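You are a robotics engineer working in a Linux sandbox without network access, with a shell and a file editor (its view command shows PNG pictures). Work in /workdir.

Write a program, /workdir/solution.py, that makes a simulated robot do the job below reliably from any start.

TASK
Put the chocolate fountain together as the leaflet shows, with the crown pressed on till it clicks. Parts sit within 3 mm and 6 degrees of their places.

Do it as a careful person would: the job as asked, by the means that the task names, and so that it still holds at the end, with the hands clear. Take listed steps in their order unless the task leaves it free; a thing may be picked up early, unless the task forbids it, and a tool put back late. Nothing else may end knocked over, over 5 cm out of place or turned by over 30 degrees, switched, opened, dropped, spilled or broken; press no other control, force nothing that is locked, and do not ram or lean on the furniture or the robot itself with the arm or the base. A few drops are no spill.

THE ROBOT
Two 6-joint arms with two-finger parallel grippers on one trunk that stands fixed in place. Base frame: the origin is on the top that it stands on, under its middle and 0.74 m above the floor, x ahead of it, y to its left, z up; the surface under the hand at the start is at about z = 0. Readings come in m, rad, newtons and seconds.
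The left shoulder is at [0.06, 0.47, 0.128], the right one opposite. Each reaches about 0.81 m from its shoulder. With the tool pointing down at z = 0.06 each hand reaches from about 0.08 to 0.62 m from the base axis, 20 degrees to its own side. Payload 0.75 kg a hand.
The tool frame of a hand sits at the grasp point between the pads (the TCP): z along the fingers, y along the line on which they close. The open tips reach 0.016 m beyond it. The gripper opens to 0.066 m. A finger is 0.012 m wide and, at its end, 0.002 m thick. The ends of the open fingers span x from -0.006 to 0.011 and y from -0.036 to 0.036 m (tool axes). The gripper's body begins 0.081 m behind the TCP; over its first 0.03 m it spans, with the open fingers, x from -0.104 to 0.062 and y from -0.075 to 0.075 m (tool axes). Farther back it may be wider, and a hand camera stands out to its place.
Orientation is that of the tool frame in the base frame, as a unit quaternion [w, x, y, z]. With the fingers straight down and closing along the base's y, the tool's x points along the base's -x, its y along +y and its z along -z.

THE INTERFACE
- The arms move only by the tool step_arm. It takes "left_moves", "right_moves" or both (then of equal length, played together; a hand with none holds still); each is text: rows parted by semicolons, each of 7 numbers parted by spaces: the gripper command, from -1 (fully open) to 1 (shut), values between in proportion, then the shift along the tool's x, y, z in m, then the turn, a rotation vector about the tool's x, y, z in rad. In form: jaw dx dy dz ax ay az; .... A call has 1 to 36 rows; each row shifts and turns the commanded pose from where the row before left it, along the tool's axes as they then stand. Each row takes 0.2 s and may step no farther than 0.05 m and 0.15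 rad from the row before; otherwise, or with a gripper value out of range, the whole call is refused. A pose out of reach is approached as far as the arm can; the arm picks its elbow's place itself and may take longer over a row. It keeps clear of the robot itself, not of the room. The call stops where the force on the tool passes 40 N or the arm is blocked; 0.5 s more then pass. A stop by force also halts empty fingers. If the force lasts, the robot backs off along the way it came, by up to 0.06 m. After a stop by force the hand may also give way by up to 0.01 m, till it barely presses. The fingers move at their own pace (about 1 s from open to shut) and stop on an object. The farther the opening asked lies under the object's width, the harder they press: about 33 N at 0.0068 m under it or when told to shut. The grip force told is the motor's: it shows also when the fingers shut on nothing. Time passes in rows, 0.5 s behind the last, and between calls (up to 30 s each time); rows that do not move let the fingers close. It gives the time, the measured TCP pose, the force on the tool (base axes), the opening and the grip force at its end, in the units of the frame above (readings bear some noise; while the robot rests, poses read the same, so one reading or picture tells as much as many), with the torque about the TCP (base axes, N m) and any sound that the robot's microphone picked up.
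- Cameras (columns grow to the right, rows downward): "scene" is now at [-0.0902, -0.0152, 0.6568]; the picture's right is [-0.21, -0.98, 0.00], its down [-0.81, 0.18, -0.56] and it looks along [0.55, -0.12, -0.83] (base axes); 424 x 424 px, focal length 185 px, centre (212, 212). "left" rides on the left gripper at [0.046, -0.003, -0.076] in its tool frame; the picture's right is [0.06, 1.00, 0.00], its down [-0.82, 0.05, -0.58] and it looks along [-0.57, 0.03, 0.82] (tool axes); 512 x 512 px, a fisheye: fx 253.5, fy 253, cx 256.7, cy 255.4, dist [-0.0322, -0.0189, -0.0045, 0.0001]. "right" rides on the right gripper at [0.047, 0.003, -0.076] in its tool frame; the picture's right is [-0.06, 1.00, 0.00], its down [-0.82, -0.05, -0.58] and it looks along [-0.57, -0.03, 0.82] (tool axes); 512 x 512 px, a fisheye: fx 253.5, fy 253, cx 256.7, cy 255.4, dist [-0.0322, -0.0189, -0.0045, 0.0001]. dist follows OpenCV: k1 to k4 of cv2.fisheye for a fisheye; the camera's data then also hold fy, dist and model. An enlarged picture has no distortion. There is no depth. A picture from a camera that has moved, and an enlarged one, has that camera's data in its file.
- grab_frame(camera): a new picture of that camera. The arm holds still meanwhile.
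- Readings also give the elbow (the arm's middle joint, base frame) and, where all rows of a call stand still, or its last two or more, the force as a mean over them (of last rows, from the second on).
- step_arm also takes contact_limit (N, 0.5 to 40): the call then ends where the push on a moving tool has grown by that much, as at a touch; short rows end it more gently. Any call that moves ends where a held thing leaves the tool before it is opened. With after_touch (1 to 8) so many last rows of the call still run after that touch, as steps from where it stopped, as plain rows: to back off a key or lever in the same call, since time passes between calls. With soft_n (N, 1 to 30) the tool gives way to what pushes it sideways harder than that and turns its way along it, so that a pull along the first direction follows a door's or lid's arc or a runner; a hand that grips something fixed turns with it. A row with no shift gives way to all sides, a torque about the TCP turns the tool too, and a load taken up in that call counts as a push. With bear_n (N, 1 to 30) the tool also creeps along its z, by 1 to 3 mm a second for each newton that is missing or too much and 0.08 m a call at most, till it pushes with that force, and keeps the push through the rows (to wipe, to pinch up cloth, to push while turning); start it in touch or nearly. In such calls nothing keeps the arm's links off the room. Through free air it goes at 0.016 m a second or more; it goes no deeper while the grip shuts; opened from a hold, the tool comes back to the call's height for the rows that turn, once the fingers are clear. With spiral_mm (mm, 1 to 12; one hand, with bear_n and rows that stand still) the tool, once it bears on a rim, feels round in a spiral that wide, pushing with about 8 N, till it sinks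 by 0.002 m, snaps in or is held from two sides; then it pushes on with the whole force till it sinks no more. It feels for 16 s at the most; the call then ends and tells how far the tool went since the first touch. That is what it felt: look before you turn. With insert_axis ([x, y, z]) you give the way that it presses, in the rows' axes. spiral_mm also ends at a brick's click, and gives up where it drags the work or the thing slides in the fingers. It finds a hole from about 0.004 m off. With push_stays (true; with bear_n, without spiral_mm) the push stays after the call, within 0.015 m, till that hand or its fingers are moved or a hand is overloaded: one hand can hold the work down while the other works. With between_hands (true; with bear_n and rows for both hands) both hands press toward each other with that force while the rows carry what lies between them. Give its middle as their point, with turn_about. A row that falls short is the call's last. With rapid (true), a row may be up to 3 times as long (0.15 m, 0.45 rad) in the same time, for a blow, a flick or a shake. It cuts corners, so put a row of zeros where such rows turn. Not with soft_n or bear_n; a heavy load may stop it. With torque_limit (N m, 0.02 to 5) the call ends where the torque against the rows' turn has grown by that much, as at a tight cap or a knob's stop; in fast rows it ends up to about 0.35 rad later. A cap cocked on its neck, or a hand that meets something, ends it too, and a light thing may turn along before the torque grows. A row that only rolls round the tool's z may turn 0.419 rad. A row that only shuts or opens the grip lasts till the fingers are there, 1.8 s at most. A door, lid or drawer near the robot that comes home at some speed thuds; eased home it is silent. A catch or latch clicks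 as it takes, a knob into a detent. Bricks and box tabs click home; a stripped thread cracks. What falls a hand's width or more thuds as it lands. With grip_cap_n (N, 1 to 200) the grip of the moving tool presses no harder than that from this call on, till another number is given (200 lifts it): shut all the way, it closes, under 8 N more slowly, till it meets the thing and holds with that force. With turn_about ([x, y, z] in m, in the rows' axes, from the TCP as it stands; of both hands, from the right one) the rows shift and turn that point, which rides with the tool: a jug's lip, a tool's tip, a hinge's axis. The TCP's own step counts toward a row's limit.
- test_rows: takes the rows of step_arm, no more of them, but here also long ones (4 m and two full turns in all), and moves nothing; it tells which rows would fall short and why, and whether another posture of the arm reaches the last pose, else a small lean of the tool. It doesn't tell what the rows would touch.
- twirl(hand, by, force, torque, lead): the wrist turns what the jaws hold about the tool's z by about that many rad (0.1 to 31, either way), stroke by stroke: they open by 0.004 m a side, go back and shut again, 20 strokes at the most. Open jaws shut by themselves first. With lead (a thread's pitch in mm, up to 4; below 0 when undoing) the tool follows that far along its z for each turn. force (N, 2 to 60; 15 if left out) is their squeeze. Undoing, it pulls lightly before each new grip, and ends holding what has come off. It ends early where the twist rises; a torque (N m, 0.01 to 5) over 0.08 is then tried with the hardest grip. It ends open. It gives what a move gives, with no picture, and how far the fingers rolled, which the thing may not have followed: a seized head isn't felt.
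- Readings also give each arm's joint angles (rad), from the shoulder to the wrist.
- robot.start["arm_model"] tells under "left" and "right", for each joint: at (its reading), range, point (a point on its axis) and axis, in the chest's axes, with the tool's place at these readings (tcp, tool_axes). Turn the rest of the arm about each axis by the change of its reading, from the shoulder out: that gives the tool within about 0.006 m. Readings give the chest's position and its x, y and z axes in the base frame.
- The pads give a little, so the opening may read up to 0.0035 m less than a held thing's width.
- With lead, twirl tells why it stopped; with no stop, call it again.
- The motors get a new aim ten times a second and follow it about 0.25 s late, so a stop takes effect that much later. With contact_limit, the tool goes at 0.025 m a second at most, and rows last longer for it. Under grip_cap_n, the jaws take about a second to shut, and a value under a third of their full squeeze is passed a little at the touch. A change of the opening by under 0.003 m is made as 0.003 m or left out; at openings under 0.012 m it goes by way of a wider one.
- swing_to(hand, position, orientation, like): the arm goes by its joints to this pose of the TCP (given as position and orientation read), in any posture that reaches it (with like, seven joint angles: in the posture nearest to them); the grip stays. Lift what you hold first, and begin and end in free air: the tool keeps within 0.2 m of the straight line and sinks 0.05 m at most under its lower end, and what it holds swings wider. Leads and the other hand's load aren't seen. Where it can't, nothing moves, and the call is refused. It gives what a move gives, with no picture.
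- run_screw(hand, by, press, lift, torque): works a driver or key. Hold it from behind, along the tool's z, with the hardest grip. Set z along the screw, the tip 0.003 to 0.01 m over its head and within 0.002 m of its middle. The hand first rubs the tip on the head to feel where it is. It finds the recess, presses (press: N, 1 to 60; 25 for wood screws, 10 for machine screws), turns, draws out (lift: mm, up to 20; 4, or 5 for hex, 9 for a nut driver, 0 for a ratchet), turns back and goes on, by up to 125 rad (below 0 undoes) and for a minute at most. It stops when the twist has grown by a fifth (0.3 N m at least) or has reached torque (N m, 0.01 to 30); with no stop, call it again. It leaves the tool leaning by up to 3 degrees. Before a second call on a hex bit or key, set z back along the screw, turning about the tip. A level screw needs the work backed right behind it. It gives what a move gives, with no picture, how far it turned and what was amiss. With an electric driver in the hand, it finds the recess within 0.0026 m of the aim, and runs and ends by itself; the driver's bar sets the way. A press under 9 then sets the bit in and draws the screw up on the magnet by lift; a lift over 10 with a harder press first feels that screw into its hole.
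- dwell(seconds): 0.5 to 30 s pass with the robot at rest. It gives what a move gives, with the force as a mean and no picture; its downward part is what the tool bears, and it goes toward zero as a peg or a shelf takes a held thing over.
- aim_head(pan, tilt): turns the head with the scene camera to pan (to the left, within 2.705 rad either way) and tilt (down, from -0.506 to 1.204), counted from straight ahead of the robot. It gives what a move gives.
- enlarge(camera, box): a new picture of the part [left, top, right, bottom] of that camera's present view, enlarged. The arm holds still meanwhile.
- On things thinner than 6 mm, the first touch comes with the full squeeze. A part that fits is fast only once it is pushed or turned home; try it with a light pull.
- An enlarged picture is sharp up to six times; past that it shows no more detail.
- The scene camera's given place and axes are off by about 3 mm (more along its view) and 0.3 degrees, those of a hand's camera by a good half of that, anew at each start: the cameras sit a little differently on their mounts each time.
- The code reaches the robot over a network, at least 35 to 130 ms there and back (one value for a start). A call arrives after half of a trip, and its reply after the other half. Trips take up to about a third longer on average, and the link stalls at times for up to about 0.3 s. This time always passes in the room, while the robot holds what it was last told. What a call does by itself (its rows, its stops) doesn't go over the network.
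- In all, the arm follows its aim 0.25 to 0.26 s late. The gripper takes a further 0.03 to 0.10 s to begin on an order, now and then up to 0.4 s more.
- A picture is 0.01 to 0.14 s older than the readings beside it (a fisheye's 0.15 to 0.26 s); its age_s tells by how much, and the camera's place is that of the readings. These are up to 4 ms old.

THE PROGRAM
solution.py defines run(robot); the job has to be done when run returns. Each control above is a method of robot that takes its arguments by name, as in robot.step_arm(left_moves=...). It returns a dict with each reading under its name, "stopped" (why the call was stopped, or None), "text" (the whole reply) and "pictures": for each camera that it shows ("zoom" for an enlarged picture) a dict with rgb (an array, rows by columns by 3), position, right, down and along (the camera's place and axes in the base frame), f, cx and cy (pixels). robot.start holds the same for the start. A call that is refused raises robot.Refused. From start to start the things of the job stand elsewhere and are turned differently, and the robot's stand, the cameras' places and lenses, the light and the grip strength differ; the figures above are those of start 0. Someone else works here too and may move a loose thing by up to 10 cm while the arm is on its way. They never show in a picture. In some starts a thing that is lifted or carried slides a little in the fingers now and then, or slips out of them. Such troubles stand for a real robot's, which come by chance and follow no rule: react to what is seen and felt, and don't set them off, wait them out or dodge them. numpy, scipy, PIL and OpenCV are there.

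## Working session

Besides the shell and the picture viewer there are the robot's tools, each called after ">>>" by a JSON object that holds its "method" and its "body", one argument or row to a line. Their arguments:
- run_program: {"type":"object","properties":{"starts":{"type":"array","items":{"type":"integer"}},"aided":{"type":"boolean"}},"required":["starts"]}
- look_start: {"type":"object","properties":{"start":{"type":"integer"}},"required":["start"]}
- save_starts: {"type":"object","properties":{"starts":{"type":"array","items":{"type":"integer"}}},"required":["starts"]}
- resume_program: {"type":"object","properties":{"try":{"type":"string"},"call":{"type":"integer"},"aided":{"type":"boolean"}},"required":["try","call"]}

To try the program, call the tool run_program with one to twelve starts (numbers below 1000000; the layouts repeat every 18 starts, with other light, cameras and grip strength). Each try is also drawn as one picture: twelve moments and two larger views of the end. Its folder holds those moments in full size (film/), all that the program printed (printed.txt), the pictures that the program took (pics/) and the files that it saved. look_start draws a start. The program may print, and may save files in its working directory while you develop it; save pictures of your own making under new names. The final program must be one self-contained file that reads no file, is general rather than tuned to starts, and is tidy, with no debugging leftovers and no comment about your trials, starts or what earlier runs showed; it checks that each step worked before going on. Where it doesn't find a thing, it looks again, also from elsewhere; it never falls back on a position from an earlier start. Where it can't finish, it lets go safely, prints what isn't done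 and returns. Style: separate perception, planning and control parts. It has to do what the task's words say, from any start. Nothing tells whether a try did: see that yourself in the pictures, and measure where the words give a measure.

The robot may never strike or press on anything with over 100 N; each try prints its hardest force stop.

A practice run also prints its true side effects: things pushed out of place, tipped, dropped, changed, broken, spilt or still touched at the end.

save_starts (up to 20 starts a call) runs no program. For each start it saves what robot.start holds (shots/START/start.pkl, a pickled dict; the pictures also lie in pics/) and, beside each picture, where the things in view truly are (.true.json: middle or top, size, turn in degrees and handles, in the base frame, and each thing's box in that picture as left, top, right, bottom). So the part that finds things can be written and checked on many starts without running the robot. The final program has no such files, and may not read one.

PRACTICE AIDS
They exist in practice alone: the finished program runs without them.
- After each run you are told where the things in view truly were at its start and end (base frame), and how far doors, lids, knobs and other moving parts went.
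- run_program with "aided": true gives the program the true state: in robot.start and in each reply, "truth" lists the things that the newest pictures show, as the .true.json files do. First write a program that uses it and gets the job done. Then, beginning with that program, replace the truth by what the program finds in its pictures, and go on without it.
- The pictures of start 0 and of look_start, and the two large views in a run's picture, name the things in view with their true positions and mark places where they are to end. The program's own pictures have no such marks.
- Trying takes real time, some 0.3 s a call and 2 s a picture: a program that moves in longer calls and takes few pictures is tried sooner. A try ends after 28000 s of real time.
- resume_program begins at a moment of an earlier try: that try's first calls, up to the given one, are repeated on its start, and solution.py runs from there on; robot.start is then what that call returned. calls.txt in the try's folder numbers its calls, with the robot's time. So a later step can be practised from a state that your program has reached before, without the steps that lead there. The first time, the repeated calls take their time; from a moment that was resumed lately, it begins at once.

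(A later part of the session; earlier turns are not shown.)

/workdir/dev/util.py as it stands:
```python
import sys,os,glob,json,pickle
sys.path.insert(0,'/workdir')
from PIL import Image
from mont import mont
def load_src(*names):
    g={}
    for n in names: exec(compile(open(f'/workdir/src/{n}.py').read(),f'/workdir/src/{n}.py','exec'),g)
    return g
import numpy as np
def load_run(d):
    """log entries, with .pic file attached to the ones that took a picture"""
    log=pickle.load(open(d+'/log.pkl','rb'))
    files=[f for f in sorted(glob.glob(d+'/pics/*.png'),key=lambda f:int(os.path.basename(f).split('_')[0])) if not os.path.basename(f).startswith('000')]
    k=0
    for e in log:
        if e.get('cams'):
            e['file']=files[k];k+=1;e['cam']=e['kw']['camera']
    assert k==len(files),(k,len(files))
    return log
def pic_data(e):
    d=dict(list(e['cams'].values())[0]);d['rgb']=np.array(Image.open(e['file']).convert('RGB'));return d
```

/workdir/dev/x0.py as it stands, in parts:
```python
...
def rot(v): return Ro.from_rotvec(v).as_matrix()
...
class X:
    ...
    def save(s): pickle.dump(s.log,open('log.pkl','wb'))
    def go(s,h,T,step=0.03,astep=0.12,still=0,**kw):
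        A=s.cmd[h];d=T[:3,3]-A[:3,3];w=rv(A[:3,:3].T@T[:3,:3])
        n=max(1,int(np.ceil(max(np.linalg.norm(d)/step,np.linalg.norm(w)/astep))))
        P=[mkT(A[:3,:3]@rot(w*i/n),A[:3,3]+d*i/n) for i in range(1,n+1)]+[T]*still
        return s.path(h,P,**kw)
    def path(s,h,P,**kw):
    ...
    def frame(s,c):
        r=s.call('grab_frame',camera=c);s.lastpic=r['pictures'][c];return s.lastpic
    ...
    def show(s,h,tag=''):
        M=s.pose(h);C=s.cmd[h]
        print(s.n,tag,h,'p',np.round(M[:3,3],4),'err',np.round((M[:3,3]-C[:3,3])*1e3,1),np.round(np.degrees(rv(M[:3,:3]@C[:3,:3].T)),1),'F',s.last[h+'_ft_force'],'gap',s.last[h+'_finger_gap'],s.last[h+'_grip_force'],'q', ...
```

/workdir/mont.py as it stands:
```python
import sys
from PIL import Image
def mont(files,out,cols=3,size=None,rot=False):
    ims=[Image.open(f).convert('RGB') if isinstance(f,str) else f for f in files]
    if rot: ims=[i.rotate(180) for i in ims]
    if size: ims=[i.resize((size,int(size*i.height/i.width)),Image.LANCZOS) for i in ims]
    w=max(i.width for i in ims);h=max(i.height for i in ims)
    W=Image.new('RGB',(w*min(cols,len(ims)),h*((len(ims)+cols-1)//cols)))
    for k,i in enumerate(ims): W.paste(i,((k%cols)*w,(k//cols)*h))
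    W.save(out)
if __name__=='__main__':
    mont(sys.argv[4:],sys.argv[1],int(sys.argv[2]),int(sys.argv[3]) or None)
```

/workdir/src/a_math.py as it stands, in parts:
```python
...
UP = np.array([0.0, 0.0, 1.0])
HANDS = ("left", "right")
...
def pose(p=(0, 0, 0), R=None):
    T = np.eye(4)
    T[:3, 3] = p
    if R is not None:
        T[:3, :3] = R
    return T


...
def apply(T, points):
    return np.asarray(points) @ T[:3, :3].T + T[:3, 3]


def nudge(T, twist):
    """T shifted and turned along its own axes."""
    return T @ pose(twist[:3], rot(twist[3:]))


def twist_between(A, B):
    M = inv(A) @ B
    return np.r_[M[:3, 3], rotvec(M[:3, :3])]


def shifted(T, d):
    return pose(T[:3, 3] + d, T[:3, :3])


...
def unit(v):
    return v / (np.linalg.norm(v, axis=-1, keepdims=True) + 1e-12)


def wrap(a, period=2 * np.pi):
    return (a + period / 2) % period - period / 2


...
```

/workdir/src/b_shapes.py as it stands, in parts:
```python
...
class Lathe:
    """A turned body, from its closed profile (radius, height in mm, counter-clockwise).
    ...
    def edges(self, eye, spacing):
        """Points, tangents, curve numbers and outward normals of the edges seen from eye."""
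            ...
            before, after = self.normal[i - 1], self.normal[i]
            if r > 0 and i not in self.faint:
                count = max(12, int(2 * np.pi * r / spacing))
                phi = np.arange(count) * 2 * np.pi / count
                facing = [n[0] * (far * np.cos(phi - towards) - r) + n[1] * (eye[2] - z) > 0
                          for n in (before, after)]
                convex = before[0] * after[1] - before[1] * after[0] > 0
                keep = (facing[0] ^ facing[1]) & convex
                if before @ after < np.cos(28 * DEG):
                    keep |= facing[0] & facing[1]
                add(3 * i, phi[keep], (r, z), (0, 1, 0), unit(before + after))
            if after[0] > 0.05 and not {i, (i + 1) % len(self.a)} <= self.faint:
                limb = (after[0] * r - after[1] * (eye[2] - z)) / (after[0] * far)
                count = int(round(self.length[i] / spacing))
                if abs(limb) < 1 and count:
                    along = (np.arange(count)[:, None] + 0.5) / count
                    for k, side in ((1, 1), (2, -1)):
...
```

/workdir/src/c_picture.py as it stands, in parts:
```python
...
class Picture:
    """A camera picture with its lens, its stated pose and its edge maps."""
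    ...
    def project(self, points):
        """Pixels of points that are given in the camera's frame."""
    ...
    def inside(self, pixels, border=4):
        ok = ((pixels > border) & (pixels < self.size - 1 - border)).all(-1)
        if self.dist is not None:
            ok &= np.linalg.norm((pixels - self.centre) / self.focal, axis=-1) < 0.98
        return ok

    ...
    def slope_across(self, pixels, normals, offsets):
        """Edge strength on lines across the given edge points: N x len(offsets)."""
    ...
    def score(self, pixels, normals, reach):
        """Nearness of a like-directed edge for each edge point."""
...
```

View /workdir/pics/a.png

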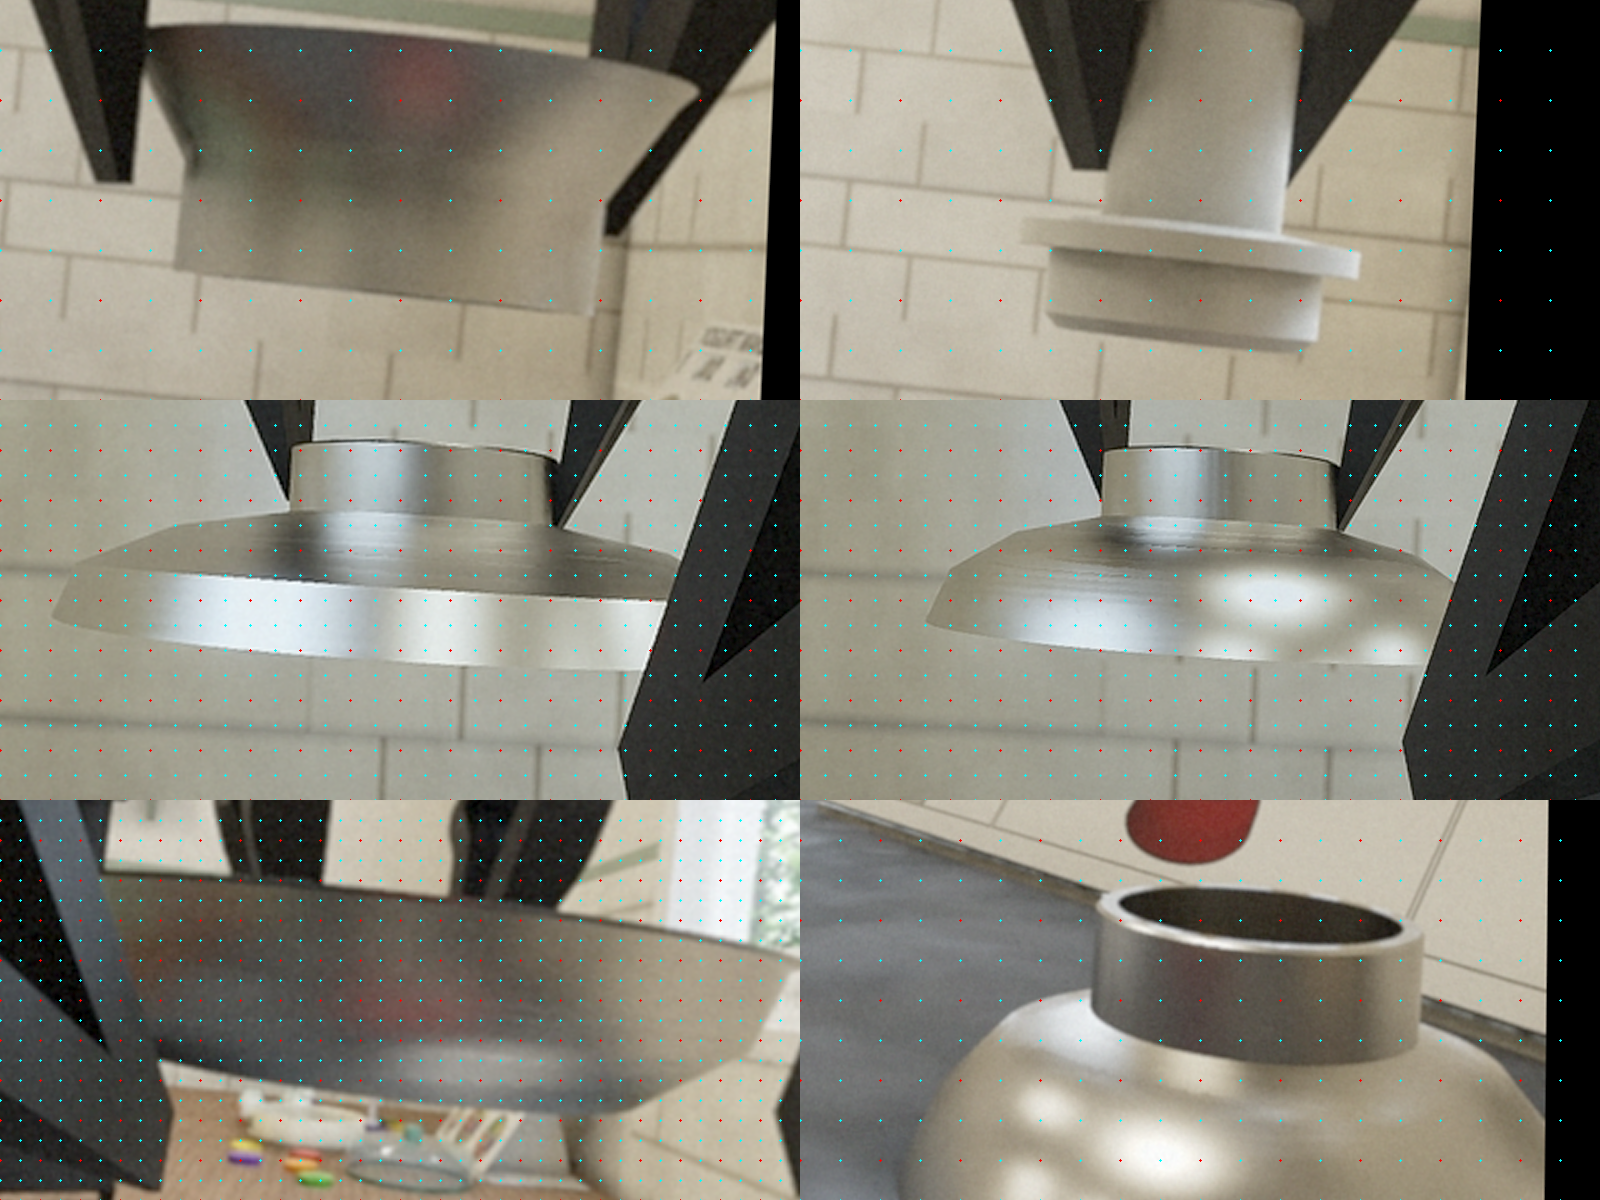

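```bash
cd /workdir; cat > src/d_match.py <<'E'
# ======================================================================================
# Perception: fitting a shape to the edges of a picture
# ======================================================================================

class Outline:
    """The edge points that a shape shows in a picture when it has the pose `M` there."""

    def __init__(self, picture, shape, M, hidden=None, gap=5.0, most=700, border=4):
        self.picture, self.M = picture, M
        middle = apply(M, [0, 0, shape.height / 2])
        reach = np.linalg.norm(middle) if picture.dist is not None else max(middle[2], 0.05)
        self.scale = picture.focal[0] / max(reach, 0.05)
        points, tangents, curves = shape.edges(inv(M)[:3, 3], max(gap / self.scale, 0.4 * MM))
        seen = apply(M, points)
        keep = picture.inside(picture.project(seen), border) & (seen[:, 2] > 0.01)
        self.whole = int(keep.sum())
        if hidden is not None and keep.any():
            keep[keep] = ~hidden(seen[keep])
        keep = np.flatnonzero(keep)
        self.share = len(keep) / max(self.whole, 1)
        self.gap = gap * max(len(keep) / most, 1)
        if len(keep) > most:
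            keep = keep[np.linspace(0, len(keep) - 1, most).astype(int)]
        self.points, self.tangents, self.curves = points[keep], tangents[keep], curves[keep]
        self.move(M)

    def __len__(self):
        return len(self.points)

    def move(self, M):
        self.M = M
        seen = apply(M, self.points)
        self.pixels = self.picture.project(seen)
        slopes = self.picture.slopes(seen) @ M[:3, :3]
        run = np.einsum("nij,nj->ni", slopes, self.tangents)
        self.normals = unit(np.c_[run[:, 1], -run[:, 0]])
        self.flow = np.concatenate([slopes, np.cross(self.points[:, None], slopes)], -1)
        self.across = np.einsum("ni,nij->nj", self.normals, self.flow)
        self.fineness = np.linalg.norm(self.across[:, :3], axis=1)

    def scores(self, twists, reach):
        """How well the outline meets edges under each of many changes of pose."""
        result = []
        for part in np.array_split(twists, 1 + len(twists) // 1500):
            R = self.M[:3, :3] @ Rotation.from_rotvec(part[:, 3:]).as_matrix()
            seen = self.points @ R.transpose(0, 2, 1) + apply(self.M, part[:, :3])[:, None]
            result.append(self.picture.score(self.picture.project(seen), self.normals, reach).mean(1))
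        return np.concatenate(result)

    def snap(self, width):
        """Distance across each point to the likeliest edge, and how much that edge counts."""
        half = np.ceil(2.5 * width + 1)
        offsets = np.arange(-half, half + 0.25, 0.5)
        across, along = self.picture.slope_across(self.pixels, self.normals, offsets)
        left, middle, right = across[:, :-2], across[:, 1:-1], across[:, 2:]
        crest = (middle > left) & (middle >= right) & (middle > 1.6 * along[:, 1:-1])
        at = offsets[1:-1] + 0.25 * (left - right) / np.minimum(left - 2 * middle + right, -1e-6) * crest
        strength = crest * np.clip((middle - 1.5) / (middle + 2), 0, 1)
        worth = strength * np.exp(-0.5 * (at / width) ** 2)
        best = (np.arange(len(at)), worth.argmax(1))
        return at[best], worth[best]


class Match:
    """The outcome of a fit: the pose in the camera's frame and how sure it is."""

    def __init__(self, outline, twist, spread, width):
        self.M, self.twist, self.spread, self.outline = outline.M, twist, spread, outline
        _, worth = outline.snap(width)
        self.support = float(np.mean(worth)) if len(outline) else 0.0
        self.length = len(outline) * outline.gap


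def refine(picture, shape, M0, spread, twist, hidden, widths):
    """Robust Gauss-Newton fit of the outline to the nearest edges, under the prior `spread`."""
    prior = np.linalg.inv(spread)
    for width in widths:
        outline = Outline(picture, shape, nudge(M0, twist), hidden)
        if len(outline) < 12:
            return None
        floor = max(1.0, 0.15 * MM * outline.scale)
        for _ in range(3):
            off, worth = outline.snap(width * floor)
            per_curve = np.bincount(outline.curves, worth)[outline.curves] * outline.gap
            weight = worth * outline.gap / (20 + per_curve / 10)
            weight /= 0.4 ** 2 + (0.1 * MM * outline.fineness) ** 2
            information = outline.across.T @ (outline.across * weight[:, None])
            step = np.linalg.solve(information + prior,
                                   outline.across.T @ (weight * off) - prior @ twist)
            outline.move(nudge(outline.M, step))
            twist = twist_between(M0, outline.M)
    return Match(outline, twist, np.linalg.inv(information + prior), floor)


def search(outline, spread, keep=4):
    """Coarse-to-fine search, within the prior `spread`, for the poses that meet most edges."""
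    root = np.linalg.cholesky(spread)
    _, sizes, axes = np.linalg.svd(outline.flow.reshape(-1, 6) @ root, full_matrices=False)
    sizes = sizes / np.sqrt(len(outline))
    to_twist = axes @ root.T
    reach = 2.0
    while reach < 16 and (reach < sizes[2] / 1.5 or sizes[0] * sizes[1] > 90 * reach ** 2):
        reach *= 2

    def rate(z):
        return outline.scores(z @ to_twist, reach) - 0.004 * (z ** 2).sum(1)

    def leaders(z, value, count):
        chosen = []
        for i in np.argsort(-value)[:40 * count]:
            if all(np.linalg.norm((z[i] - z[k]) * sizes) > 1.5 * reach for k in chosen):
                chosen.append(i)
                if len(chosen) == count:
                    break
        return z[chosen], value[chosen]

    grid = [np.arange(-int(3.5 * s / reach), int(3.5 * s / reach) + 1) * reach / s for s in sizes[:2]]
    z = np.array([(a, b, 0, 0, 0, 0) for a in grid[0] for b in grid[1] if a * a + b * b < 12.5], float)
    z, value = leaders(z, rate(z), 12)
    random = np.random.default_rng(0)
    while True:
        value = rate(z)
        for stride in (1.2, 0.8, 0.5):
            steps = random.normal(size=(len(z), 60, 6)) * np.minimum(stride * reach / sizes, 0.8)
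            trials = z[:, None] + steps
            rated = rate(trials.reshape(-1, 6)).reshape(len(z), -1)
            better = rated.max(1) > value
            z[better] = trials[np.arange(len(z)), rated.argmax(1)][better]
            value = np.maximum(value, rated.max(1))
        z, value = leaders(z, value, max(keep, len(z) * 2 // 3))
        if reach <= 2:
            return z[:keep] @ to_twist
        reach /= 2


def match(picture, shape, M, spread, hidden=None):
    """Finds the shape near the pose M, whose covariance is `spread`."""
    spread = spread + np.diag([1e-10] * 3 + [1e-8] * 3)
    outline = Outline(picture, shape, M, hidden, most=220, border=-20)
    if len(outline) < 12:
        return None
    prior = np.linalg.inv(spread)
    fits = [refine(picture, shape, M, spread, twist, hidden, (2.0, 1.2))
            for twist in search(outline, spread)]
    fits = [f for f in fits if f is not None]
    if not fits:
        return None
    longest = max(f.length for f in fits)
    best = max(fits, key=lambda f: f.support * np.sqrt(f.length / longest)
               - 0.004 * f.twist @ prior @ f.twist)
    best = refine(picture, shape, M, spread, best.twist, hidden, (1.0, 0.8))
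    if best is not None:
        best.surprise = float(np.sqrt(best.twist @ prior @ best.twist))
    return best


E
cat > dev/prof.py <<'E'
# parametrised profiles for calibration
import numpy as np
V=dict(
 b_r0=81,b_r1=84,b_z1=6,b_r2=80,b_z2=35,b_r3=72,b_z3=56,b_r4=63,b_z4=68,b_rd=58,b_zd=72,b_rh=14,b_zh=85,b_rc=11,b_zc=88,
 n_r0=56,n_r1=80,n_z1=14,n_r2=90,n_z2=33,n_ri=88,n_rc=18,n_zc=16,n_rh=14.7,n_zf=3,
 t_r0=26,t_r1=23,t_r2=20,t_r3=17,t_z0=48,t_z1=84,t_z2=120,t_ri=14.5,t_rb=18.7,t_c=0.6,
 L_r1=66,L_r2=46,L_rc=26.5,L_ri=23.5,M_r1=52,M_r2=37,M_rc=23.5,M_ri=20.5,S_r1=39,S_r2=28.5,S_rc=20.5,S_ri=17.5,T_z1=10,T_z2=19.5,T_zc=23,T_c=0.6,
 c_rc=21,c_zc=12,c_ri=26,c_rs=19,c_zs=12,c_rh=14.2,c_rb=17.5,c_zb=8,
 g_rs=13.7,g_zs=7.5,g_zf=10,g_rk=9,g_rh=3.6,g_rc=5.5,g_c=0.8,
 a_rh=9,a_zh=17,a_zk=21,a_rc=5.5,a_zs=152,a_rp=3,a_pitch=19,a_z0=22,a_ph=0,a_turns=5.5)
def tier(v,k,R):
    rc,ri=v[k+'_rc'],v[k+'_ri']
    return [(R-2,0),(R,0),(v[k+'_r1'],v['T_z1']),(v[k+'_r2'],v['T_z2']),(rc,v['T_zc']),(rc,35-v['T_c']),(rc-v['T_c'],35),(ri,35),(ri,21),(v[k+'_r2'],v['T_z2']-2),(v[k+'_r1']-2,v['T_z1']-1)]
def profiles(v):
    g=lambda k:v[k];c=v['t_c']
    return {
 'fountain base':([(0,0),(v['b_r0'],0),(84,v['b_z1']),(v['b_r2'],35),(v['b_r3'],56),(v['b_r4'],v['b_z4']),(v['b_rd'],v['b_z4']),(v['b_rd'],v['b_zd']),(v['b_rh'],v['b_zd']),(v['b_rh'],v['b_zh']),(v['b_rc'],v['b_zc']),(0,v['b_zc'])],[]),
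 'basin':([(v['n_rh'],0),(v['n_r0'],0),(v['n_r1'],v['n_z1']),(v['n_r2'],v['n_z2']),(92,v['n_z2']),(92,35),(v['n_ri'],35),(78,15),(55,v['n_zf']),(v['n_rc'],v['n_zf']),(v['n_rc'],v['n_zc']),(v['n_rh'],v['n_zc'])],[7,8]),
 'tower':([(v['t_rb'],0),(v['t_r0'],0),(v['t_r0'],v['t_z0']-c),(v['t_r0']-c,v['t_z0']),(v['t_r1'],v['t_z0']),(v['t_r1'],v['t_z1']-c),(v['t_r1']-c,v['t_z1']),(v['t_r2'],v['t_z1']),(v['t_r2'],v['t_z2']-c),(v['t_r2']-c,v['t_z2']),(v['t_r3'],v['t_z2']),(v['t_r3'],166-c),(v['t_r3']-c,166),(v['t_ri'],166),(v['t_ri'],25),(v['t_rb'],15)],[3,6,9,12]),
 'large tier':(tier(v,'L',70),[6]),'middle tier':(tier(v,'M',56),[6]),'small tier':(tier(v,'S',43),[6]),
 'crown':([(v['c_rb'],0),(v['c_rc'],0),(v['c_rc'],v['c_zc']),(28,21.7),(28,22),(v['c_ri'],22),(v['c_rs'],v['c_zs']),(v['c_rh'],v['c_zs']),(v['c_rh'],v['c_zb']),(v['c_rb'],v['c_zb'])],[3]),
 'auger guide':([(v['g_rc'],0),(v['g_rs']-1,0),(v['g_rs'],1),(v['g_rs'],v['g_zs']),(17,v['g_zs']),(17,v['g_zf']),(v['g_rk'],v['g_zf']),(v['g_rk'],34-v['g_c']),(v['g_rk']-v['g_c'],34),(v['g_rh'],34),(v['g_rh'],3)],[]),
 'auger':([(0,0),(v['a_rh'],0),(v['a_rh'],v['a_zh']),(v['a_rc'],v['a_zk']),(v['a_rc'],v['a_zs']-1),(v['a_rc']-1,v['a_zs']),(v['a_rp'],v['a_zs']),(v['a_rp'],165),(1.5,168),(0,168)],[5,7]),
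 }
E
cat > dev/cal.py <<'E'
import sys,time; sys.path.insert(0,'dev')
from util import *
globals().update(load_src('a_math','b_shapes','c_picture','d_match'))
import prof
def shapes(v): return {n:Lathe(p,f) for n,(p,f) in prof.profiles(v).items()}
def quatR(q): return Rotation.from_quat([q[1],q[2],q[3],q[0]]).as_matrix()
def draw(P,fits,size=512):
    k=size/P.size[0];im=cv2.resize((255*(P.rgb/255.)**0.7).astype(np.uint8),None,fx=k,fy=k,interpolation=cv2.INTER_CUBIC)
    for f in fits:
        if f is None: continue
        o=f.outline;off,w=o.snap(max(1,0.15e-3*o.scale))
        for u,ww in zip(o.pixels,w): cv2.circle(im,tuple(np.rint(((u+0.5)*k-0.5)*8).astype(int)),6,(0,255,0) if ww>0.2 else (255,0,0),-1,cv2.LINE_AA,3)
    return Image.fromarray(im)
def adj(M):
    R,p=M[:3,:3],M[:3,3];S=np.array([[0,-p[2],p[1]],[p[2],0,-p[0]],[-p[1],p[0],0]])
    return np.block([[R,S@R],[np.zeros((3,3)),R]])
def true_pose(e,name,holder=None):
    t={t['name']:t for t in e['reply']['truth']}[name];R=rot([0,0,t['yaw']*DEG])
    if holder: R=quatR(e['state'][holder+'_orientation'])@np.diag([-1,1,-1.])
    return pose(np.array(t['centre'])-R[:,2]*t['size'][2]/2,R)
def fit_one(e,name,S,holder=None):
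    P=Picture(pic_data(e));T=true_pose(e,name,holder);M=inv(P.stated)@T
    cs=np.diag(np.array([3*MM]*3+[0.3*DEG]*3 if e['cam']=='scene' else [5*MM]*3+[3*DEG]*3)**2)
    A=adj(inv(M));C=A@cs@A.T+np.diag(np.array([.5*MM]*3+([3*DEG]*2 if holder else [1e-4]*2)+[1e-4])**2)
    # search with a wide border
    return P,match(P,S[name],M,C),M,C
JOBS=[(4,4,'fountain base',None),(4,5,'basin',None),(4,6,'auger',None),(4,7,'tower',None),(4,8,'large tier',None),(4,9,'middle tier',None),(4,10,'small tier',None),(4,11,'auger guide',None),(4,12,'crown',None),
 (4,18,'tower',None),(4,24,'auger',None),(4,31,'small tier',None),(4,37,'fountain base',None),(4,41,'fountain base',None),(4,38,'fountain base',None),
 (5,21,'crown','left'),(5,26,'crown','left'),(5,58,'auger guide','left'),(5,63,'auger guide','left'),(5,94,'basin','left'),(5,131,'large tier','right'),(5,168,'middle tier','right'),(5,204,'auger','right'),(5,241,'tower','right')]
if __name__=='__main__':
    L={4:load_run('runs/004_start0'),5:load_run('runs/005_start0')};S=shapes(prof.V);ims=[]
    for r,n,name,h in JOBS:
        t0=time.time();P,f,M,C=fit_one(L[r][n],name,S,h)
        print(r,n,name,f and (round(f.support,2),round(f.surprise,1)),round(time.time()-t0,1));ims.append(draw(P,[f],330))
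    mont(ims,'pics/a.png',6)
E
python3 dev/cal.py
```

```text
4 4 fountain base (0.34, 2.8) 0.4
4 5 basin (0.71, 2.8) 0.4
4 6 auger (0.34, 2.3) 0.5
4 7 tower (0.48, 3.3) 0.3
4 8 large tier (0.65, 1.6) 0.4
4 9 middle tier (0.34, 1.6) 0.5
4 10 small tier (0.39, 1.2) 0.4
4 11 auger guide (0.62, 1.3) 0.4
4 12 crown (0.34, 1.0) 0.5
4 18 tower (0.49, 3.2) 0.8
4 24 auger (0.38, 3.0) 0.9
4 31 small tier (0.58, 2.7) 1.3
4 37 fountain base (0.32, 3.0) 1.0
4 41 fountain base (0.38, 3.7) 1.6
4 38 fountain base (0.39, 4.0) 2.1
5 21 crown (0.54, 2.7) 1.3
5 26 crown (0.36, 1.8) 1.0
5 58 auger guide (0.52, 2.1) 1.3
5 63 auger guide (0.48, 2.1) 2.0
5 94 basin (0.28, 2.1) 1.3
5 131 large tier (0.45, 1.2) 1.2
5 168 middle tier (0.35, 1.2) 1.3
5 204 auger (0.43, 1.5) 1.2
5 241 tower (0.6, 1.4) 1.0
```

View /workdir/pics/a.png

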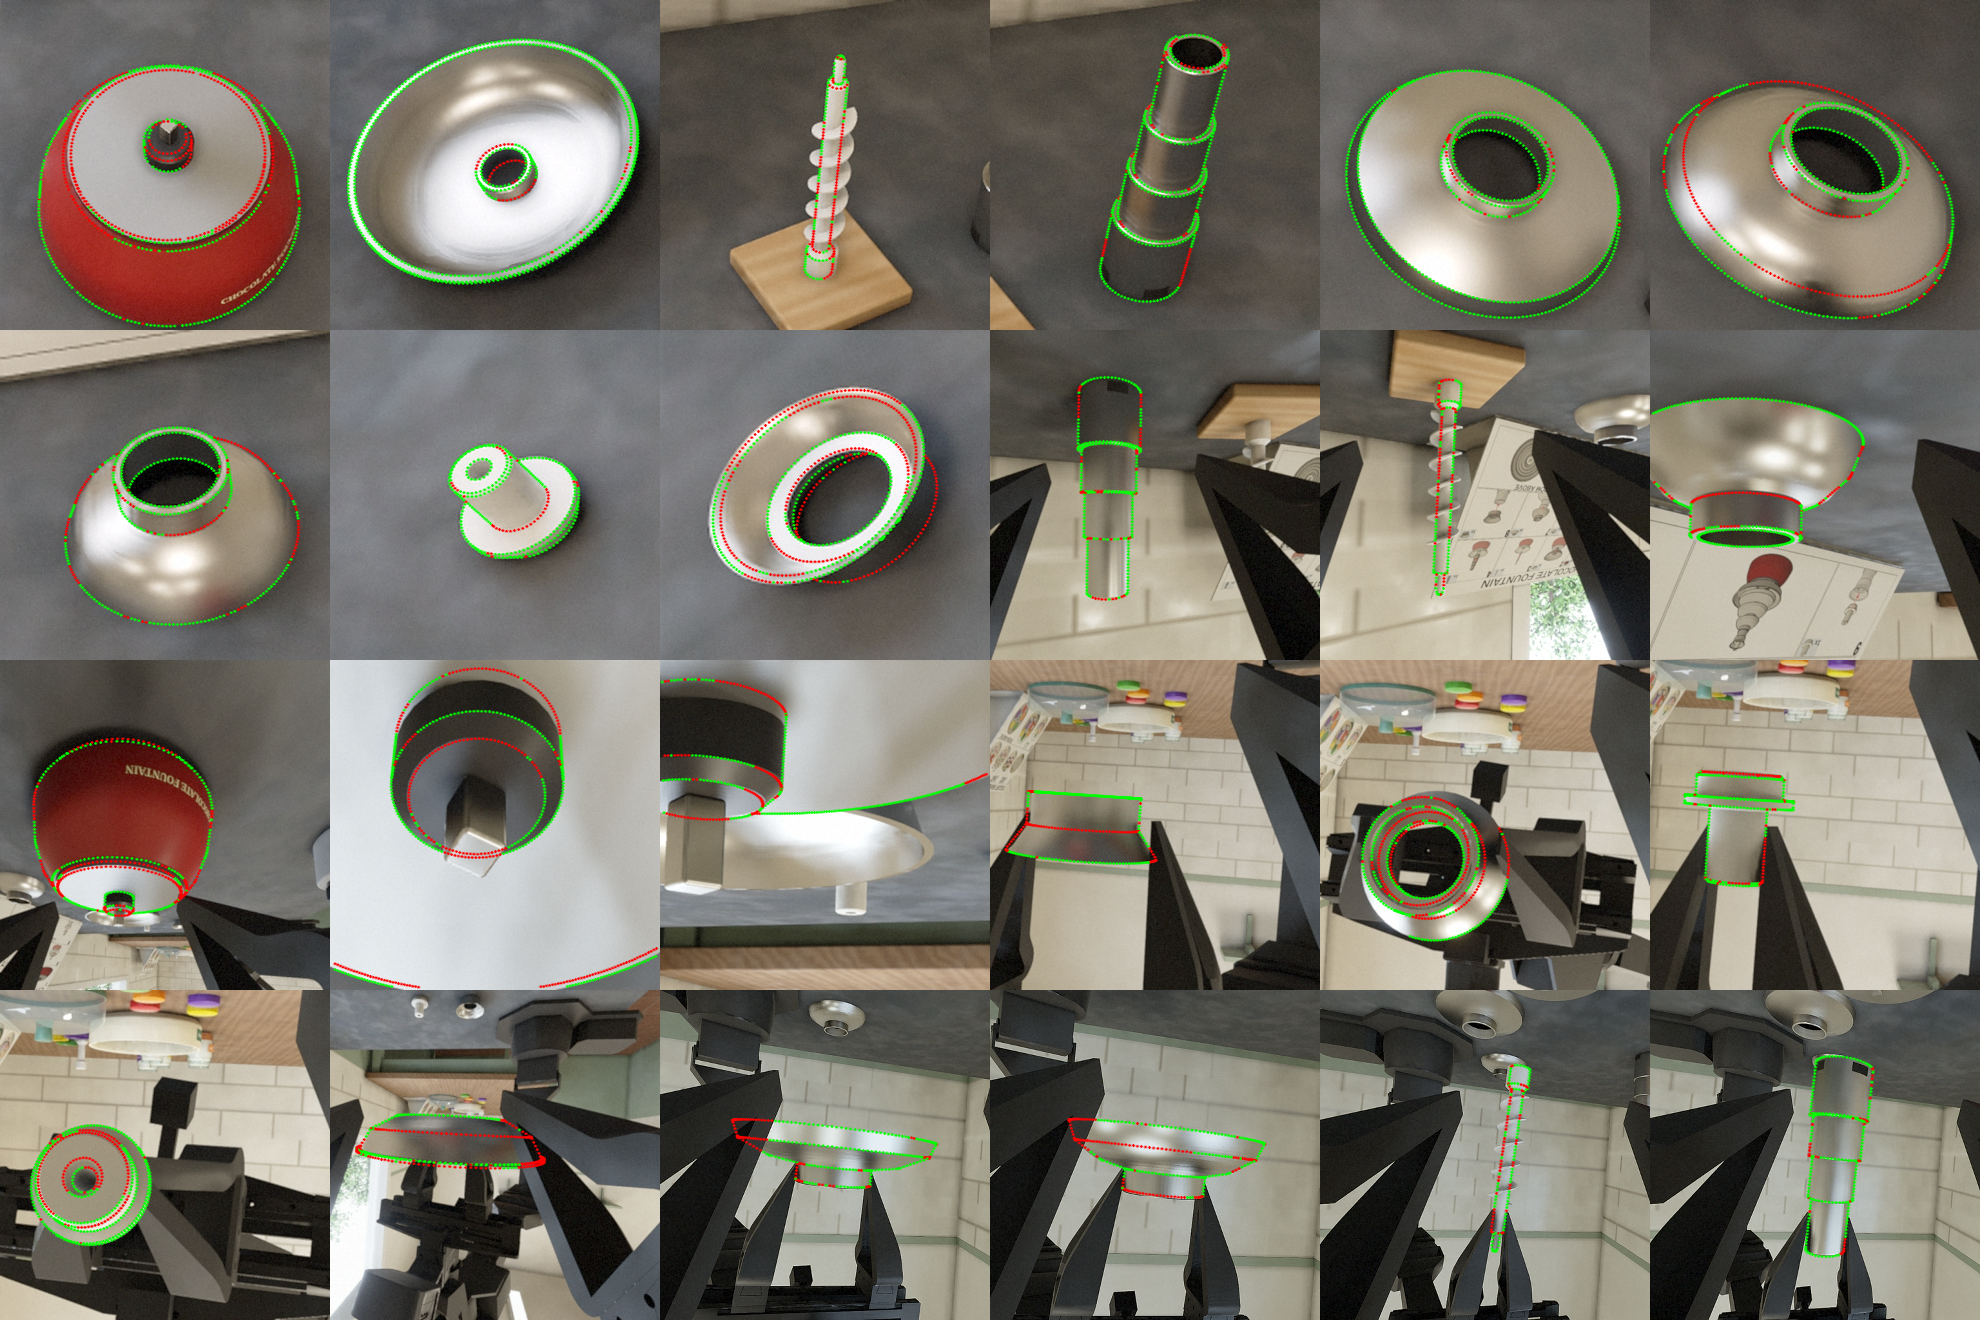

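```bash
cd /workdir; sed -i 's/np.cos(28 \* DEG)/np.cos(40 * DEG)/' src/b_shapes.py; cat > dev/cal2.py <<'E'
import sys,time; sys.path.insert(0,'dev')
from cal import *
def calibrate(name,views,V,widths=(5,4,3,2,2,1.5,1,1,1),fixed=(),sig=2.0,verbose=True):
    """views: list of dict(P,M,M0,C,hidden)"""
    base=np.array(prof.profiles(V)[name][0],float);keys=[];dP=[]
    for k in V:
        if k in fixed: continue
        d=np.array(prof.profiles({**V,k:V[k]+1})[name][0],float)-base
        if np.abs(d).max()>0: keys.append(k);dP.append(d)
    dP=np.array(dP);V0=dict(V);n=len(keys)
    for w in widths:
        S=shapes(V)[name];H=np.eye(n)/sig**2;g=np.array([V0[k]-V[k] for k in keys])/sig**2;keepv=[]
        for v in views:
            o=Outline(v['P'],S,v['M'],v.get('hidden'),gap=3,most=1500)
            if len(o)<12: continue
            off,worth=o.snap(w*max(1,0.15e-3*o.scale))
            i=o.curves//3;j=(i+1)%len(base);r=np.hypot(*o.points[:,:2].T)
            t=np.where(o.curves%3==0,0,np.hypot(r-S.a[i,0],o.points[:,2]-S.a[i,1])/S.length[i])
            d=(dP[:,i]*(1-t)[:,None]+dP[:,j]*t[:,None])*MM
            G=(o.across[:,0]*o.points[:,0]/r+o.across[:,1]*o.points[:,1]/r)*d[...,0]+o.across[:,2]*d[...,1];G=G.T
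            pc=np.bincount(o.curves,worth)[o.curves]*o.gap;W=worth*o.gap/(20+pc/10)/(0.4**2+(0.05e-3*o.fineness)**2)
            J=o.across;pr=np.linalg.inv(v['C']+np.eye(6)*1e-9);A=J.T@(J*W[:,None])+pr;B=J.T@(G*W[:,None]);b=J.T@(W*off)-pr@twist_between(v['M0'],v['M'])
            Ai=np.linalg.inv(A);H+=G.T@(G*W[:,None])-B.T@Ai@B;g+=G.T@(W*off)-B.T@Ai@b;keepv.append((v,Ai,B,b));v['sup']=worth.mean()
        dv=np.linalg.solve(H,g)
        for k,d in zip(keys,dv): V[k]+=d
        for v,Ai,B,b in keepv: v['M']=nudge(v['M'],Ai@(b-B@dv))
    sd=np.sqrt(np.diag(np.linalg.inv(H)))
    if verbose: print(name,' '.join(f'{k}={V[k]:.2f}({s:.2f})' for k,s in zip(keys,sd)),'| sup',np.round([v.get('sup',0) for v in views],2)[:12])
if __name__=='__main__':
    L={4:load_run('runs/004_start0'),5:load_run('runs/005_start0')};V=dict(prof.V)
    V.update(b_rd=60,b_zd=74,b_z4=70,b_r4=66,a_rc=6,c_ri=26.5)
    jobs=JOBS+[(4,19,'tower',None),(4,20,'tower',None),(4,21,'tower',None),(4,25,'auger',None),(4,27,'auger',None),(4,36,'fountain base',None),(4,40,'fountain base',None),(5,136,'large tier','right'),(5,173,'middle tier','right'),(5,246,'tower','right'),(5,99,'basin','left'),(5,80,'basin',None),(5,85,'basin',None),(5,7,'crown',None),(5,44,'auger guide',None),(5,117,'large tier',None),(5,154,'middle tier',None),(5,227,'tower',None)]
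    out=[]
    for name in prof.profiles(V):
        for rep in range(2):
            views=[]
            for r,n,nm,h in jobs:
                if nm==name:
                    P,f,M,C=fit_one(L[r][n],name,shapes(V),h)
                    if f and f.support>0.25: views.append(dict(P=P,M=f.M,M0=M,C=C,id=(r,n)))
            calibrate(name,views,V,verbose=rep)
        out+=[(name,v) for v in views]
    json.dump(V,open('dev/V.json','w'))
    class F:pass
    ims=[]
    for name,v in out:
        if v['id'] in [(4,37),(4,41),(4,4),(4,5),(5,85),(5,94),(5,246),(4,12),(5,26),(5,7),(5,63),(4,27)]:
            f=F();f.outline=Outline(v['P'],shapes(V)[name],v['M']);ims.append(draw(v['P'],[f],450))
    mont(ims,'pics/a.png',4)
E
python3 dev/cal2.py
```

```text
fountain base b_r0=79.34(0.31) b_z1=6.62(0.41) b_r2=79.04(0.16) b_r3=67.20(0.27) b_r4=60.29(0.08) b_z4=70.21(0.39) b_rd=60.28(0.07) b_zd=70.23(0.39) b_rh=14.93(0.04) b_zh=80.19(0.39) b_rc=11.99(0.04) b_zc=83.24(0.39) | sup [0.84 0.73 0.69 0.73 0.75 0.79]
basin n_r0=58.87(0.67) n_r1=81.21(0.34) n_z1=15.33(0.57) n_r2=90.29(0.14) n_z2=34.96(0.10) n_ri=87.99(0.08) n_rc=18.25(0.05) n_zc=15.18(0.16) n_rh=15.11(0.05) n_zf=1.20(0.29) | sup [0.7  0.41 0.42 0.61 0.49]
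tower t_r0=26.39(0.05) t_r1=23.35(0.04) t_r2=20.40(0.04) t_r3=17.32(0.04) t_z0=49.81(0.11) t_z1=85.86(0.10) t_z2=121.95(0.10) t_ri=13.81(0.09) t_rb=20.37(0.07) t_c=0.72(0.03) | sup [0.63 0.56 0.63 0.54 0.65 0.66 0.62 0.62]
large tier L_r1=66.46(0.06) L_r2=46.76(1.36) L_rc=25.27(0.05) L_ri=23.90(0.05) T_z1=10.08(0.09) T_z2=16.82(0.42) T_zc=20.82(0.18) T_c=1.46(0.17) | sup [0.62 0.48 0.49 0.63]
middle tier M_r1=54.62(0.23) M_r2=41.51(0.44) M_rc=23.51(0.05) M_ri=20.94(0.04) T_z1=4.09(0.36) T_z2=17.38(0.27) T_zc=22.03(0.10) T_c=0.50(0.10) | sup [0.5  0.63 0.45 0.49]
small tier S_r1=37.55(0.31) S_r2=31.99(0.22) S_rc=20.46(0.04) S_ri=17.82(0.05) T_z1=11.22(0.48) T_z2=17.98(0.16) T_zc=22.04(0.06) T_c=0.51(0.07) | sup [0.55 0.75]
crown c_rc=20.36(0.05) c_zc=11.69(0.20) c_ri=27.56(0.06) c_rs=19.15(0.05) c_zs=10.18(0.09) c_rh=13.81(0.03) c_rb=17.52(0.05) c_zb=7.35(0.13) | sup [0.5  0.67 0.55 0.8 ]
auger guide g_rs=13.63(0.03) g_zs=7.75(0.04) g_zf=10.36(0.05) g_rk=8.92(0.03) g_rh=3.23(0.05) g_rc=4.95(0.05) g_c=0.87(0.06) | sup [0.66 0.54 0.56 0.69]
auger a_rh=10.48(0.05) a_zh=17.86(0.10) a_zk=21.90(0.12) a_rc=6.03(0.03) a_zs=150.34(0.17) a_rp=3.09(0.04) | sup [0.53 0.56 0.58 0.64 0.63]
```

View /workdir/pics/a.png

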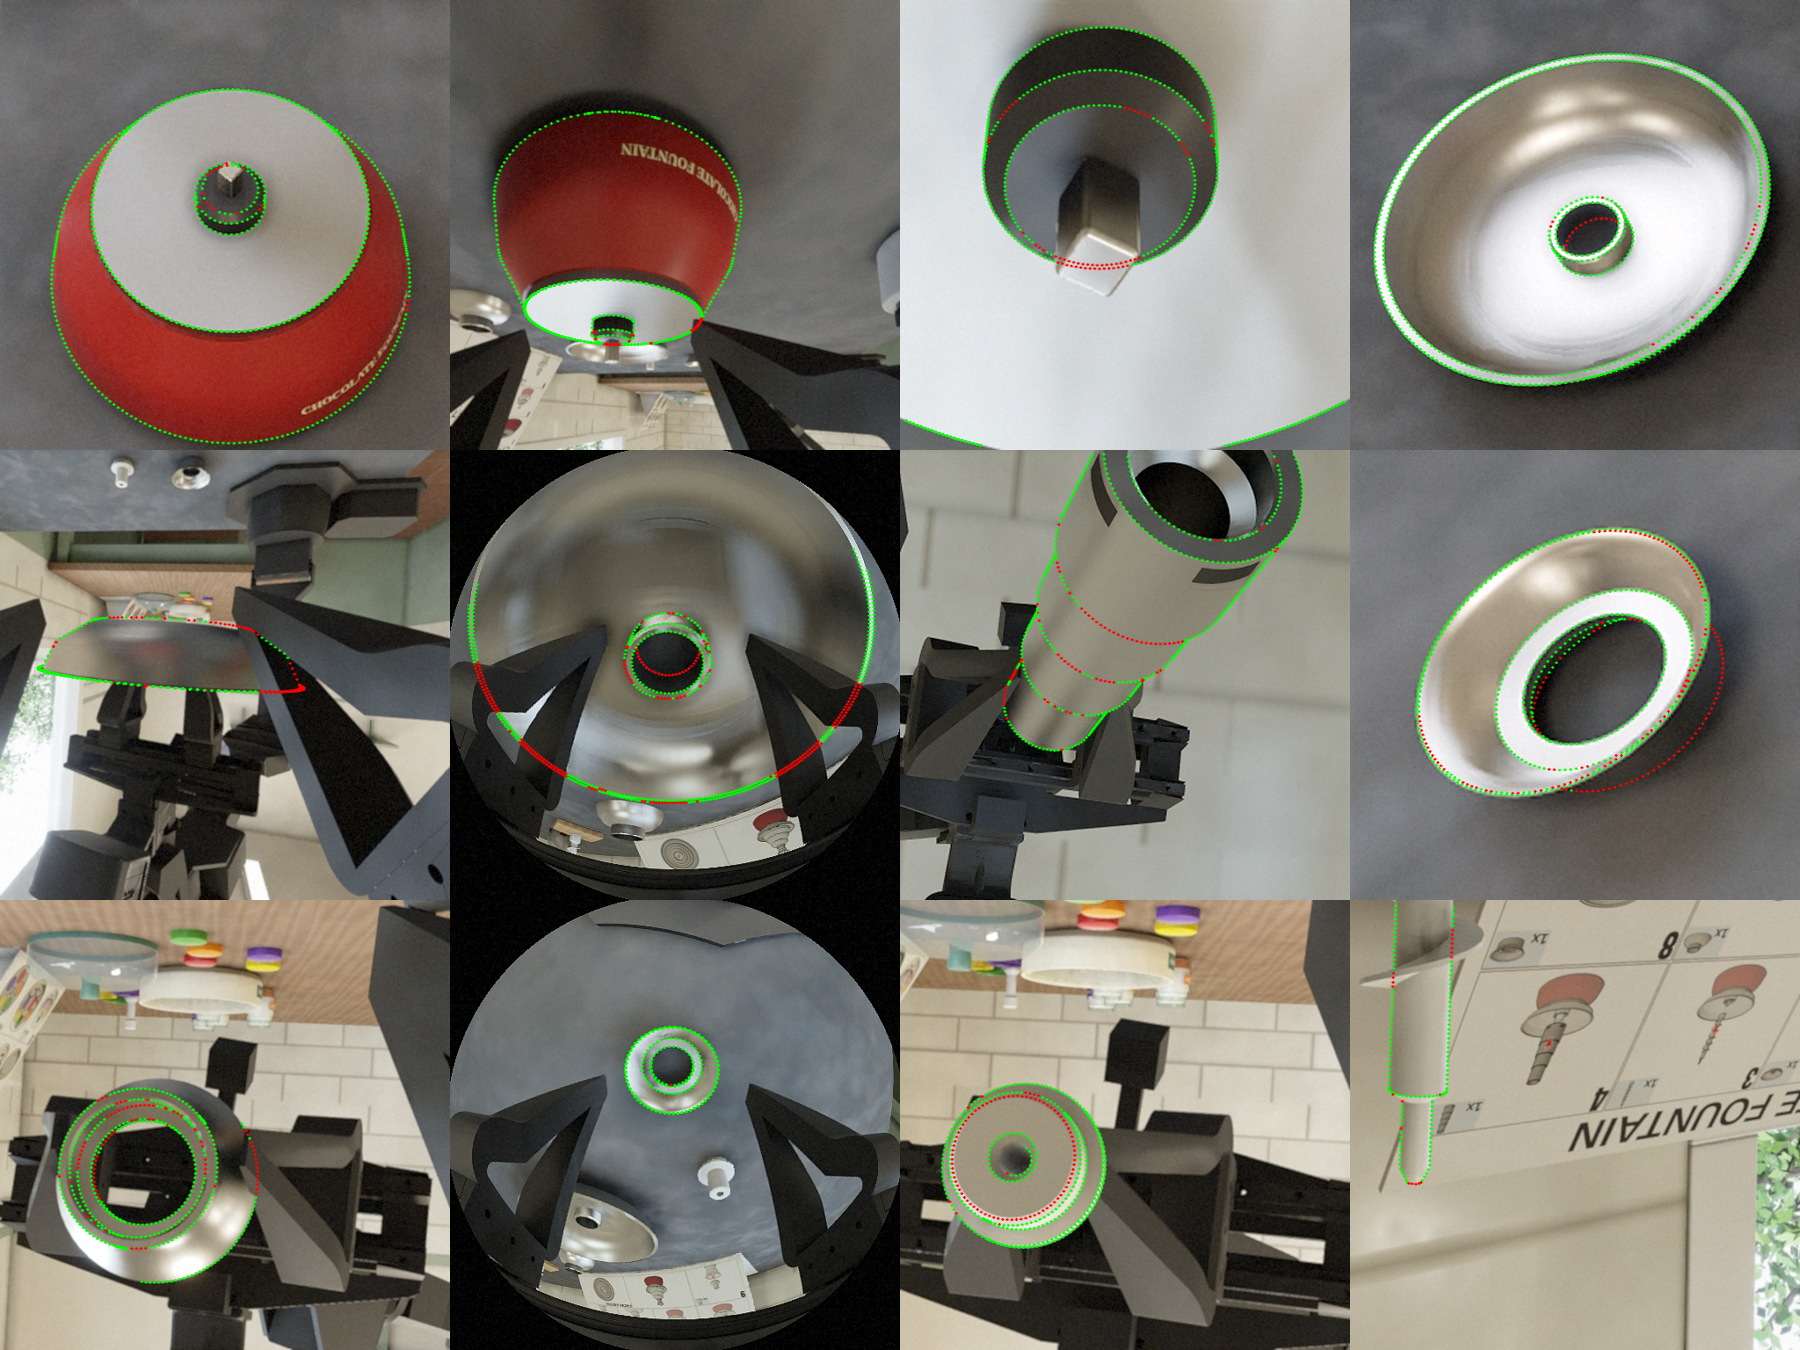

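```bash
cd /workdir; cat > src/e_arm.py <<'E'
# ======================================================================================
# The arm's kinematics
# ======================================================================================

def about_y(a):
    c, s = np.cos(a), np.sin(a)
    return np.array([[c, 0, s], [0, 1, 0], [-s, 0, c]])


def about_z(a):
    c, s = np.cos(a), np.sin(a)
    return np.array([[c, -s, 0], [s, c, 0], [0, 0, 1]])


def tool_axes(bearing, tilt, roll=0.0):
    """The tool pointing down, then raised by `tilt` towards `bearing`."""
    return about_z(bearing) @ about_y(np.pi - tilt) @ about_z(roll)


class Kinematics:
    """Joints: waist, shoulder, elbow, forearm roll, wrist pitch, wrist roll; the left arm's
    rolls are mirrored so that both arms share the same formulas."""

    USED = [0, 1, 3, 4, 5, 6]
    UPPER, FORE, HAND, KINK = np.hypot(0.3, 0.06), 0.3, 0.2, np.arctan2(0.06, 0.3)

    def __init__(self, hand, start):
        model = start["arm_model"][hand]
        self.shoulder = np.array(model["point"][1]) + start["chest position"]
        side = np.sign(model["axis"][0][2])
        self.signs = np.array([side, 1, 1, side, 1, side])
        self.low, self.high = np.array(model["range"])[self.USED].T

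    def joints(self, reading):
        return np.array(reading)[self.USED] * self.signs

    def frames(self, q):
        """Elbow, wrist and tool pose."""
        waist = about_z(q[0])
        elbow = self.shoulder + self.UPPER * (waist @ about_y(q[1] + self.KINK))[:, 2]
        forearm = waist @ about_y(q[1] + q[2])
        wrist = elbow + self.FORE * forearm[:, 2]
        R = forearm @ about_z(q[3]) @ about_y(q[4]) @ about_z(q[5])
        return elbow, wrist, pose(wrist + self.HAND * R[:, 2], R)

    def tool(self, q):
        return self.frames(q)[2]

    def jacobian(self, q, point=None):
        """Shift of a point on the tool, and the tool's turn, per turn of each joint."""
        elbow, wrist, T = self.frames(q)
        forearm = about_z(q[0]) @ about_y(q[1] + q[2])
        axes = np.array([UP, forearm[:, 1], forearm[:, 1], forearm[:, 2],
                         (forearm @ about_z(q[3]))[:, 1], T[:3, 2]])
        pivots = np.array([self.shoulder, self.shoulder, elbow, wrist, wrist, wrist])
        return np.r_[np.cross(axes, (T[:3, 3] if point is None else point) - pivots).T, axes.T]

    def solve(self, T, near=None):
        """Joints that reach T, with the forearm rolled least or nearest to `near`."""
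        w = T[:3, 3] - self.HAND * T[:3, 2] - self.shoulder
        reach = np.linalg.norm(w)
        if not 0.1 < reach < self.UPPER + self.FORE:
            return None
        inner = np.arccos((self.UPPER ** 2 + reach ** 2 - self.FORE ** 2) / (2 * self.UPPER * reach))
        outer = np.arccos((self.FORE ** 2 + reach ** 2 - self.UPPER ** 2) / (2 * self.FORE * reach))
        waist, slope = np.arctan2(w[1], w[0]), np.arccos(w[2] / reach)
        shoulder = slope - inner - self.KINK
        R = (about_z(waist) @ about_y(slope + outer)).T @ T[:3, :3]
        roll = wrap(np.arctan2(R[1, 2], R[0, 2]) - (0 if near is None else near[3]), np.pi)
        roll += 0 if near is None else near[3]
        R = about_z(roll).T @ R
        return np.array([waist, shoulder, slope + outer - shoulder, roll,
                         np.arctan2(R[0, 2], R[2, 2]), np.arctan2(R[1, 0], R[1, 1])])

    def slack(self, q):
        """The least angle left before a joint's end."""
        return -1.0 if q is None else float(np.minimum(q - self.low, self.high - q).min())

    def bearing(self, point):
        return np.arctan2(*(point - self.shoulder)[1::-1])


E
cat > dev/e3.py <<'E'
def run(robot):
    x=X(robot)
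    try: main(x)
    finally: x.save()
def main(x):
    rng=np.random.default_rng(int(x.c('basin')[0]*1000))
    K={h:Kinematics(h,x.r.start) for h in HANDS}
    def jgo(h,q1):
        q0=K[h].solve(x.cmd[h],K[h].joints(x.last[h+'_joint angles']))
        n=int(np.abs(q1-q0).max()/0.06)+2
        P=[K[h].tool(q0+(q1-q0)*i/n) for i in range(1,n+1)]
        if min(T[2,3] for T in P)<0.215: return False
        x.path(h,P+[P[-1]]);return True
    park=lambda h:K[h].solve(x.at(h,[0.25,0.47*(1 if h=='left' else -1),0.30],30))
    for h in HANDS: x.frame(h);jgo(h,park(h))
    for h in HANDS:
        k=0
        while k<30:
            p=rng.uniform([0.12,-0.5,0.23],[0.42,0.5,0.32]);T=pose(p,tool_axes(K[h].bearing(p)+rng.normal()*0.5,rng.uniform(0,1.0),rng.normal()*0.8))
            q=K[h].solve(T)
            if K[h].slack(q)<0.2 or q[4]<0.3 or (p[1] if h=='left' else -p[1])<-0.15 or np.hypot(*K[h].frames(q)[1][:2])<0.16: continue
            ax=T[:3,:3]@[-0.57,0,0.82]
            if sum(unit(x.c(n)-p)@ax>0.75 for n in ['fountain base','basin','large tier','middle tier','tower','small tier'])<3: continue
            if not jgo(h,q): continue
            k+=1;x.show(h);x.frame(h)
            if k%5==0:
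                for d in ([0,0,0.015],[0,0,-0.015],[0,0.015,0],[0,-0.015,0]):
                    x.go(h,shifted(T,d));x.go(h,T,still=1);x.show(h,'  again');x.frame(h)
        jgo(h,park(h))
E
cat src/a_math.py src/e_arm.py dev/x0.py dev/e3.py > solution.py
```

```text
(no output)
```

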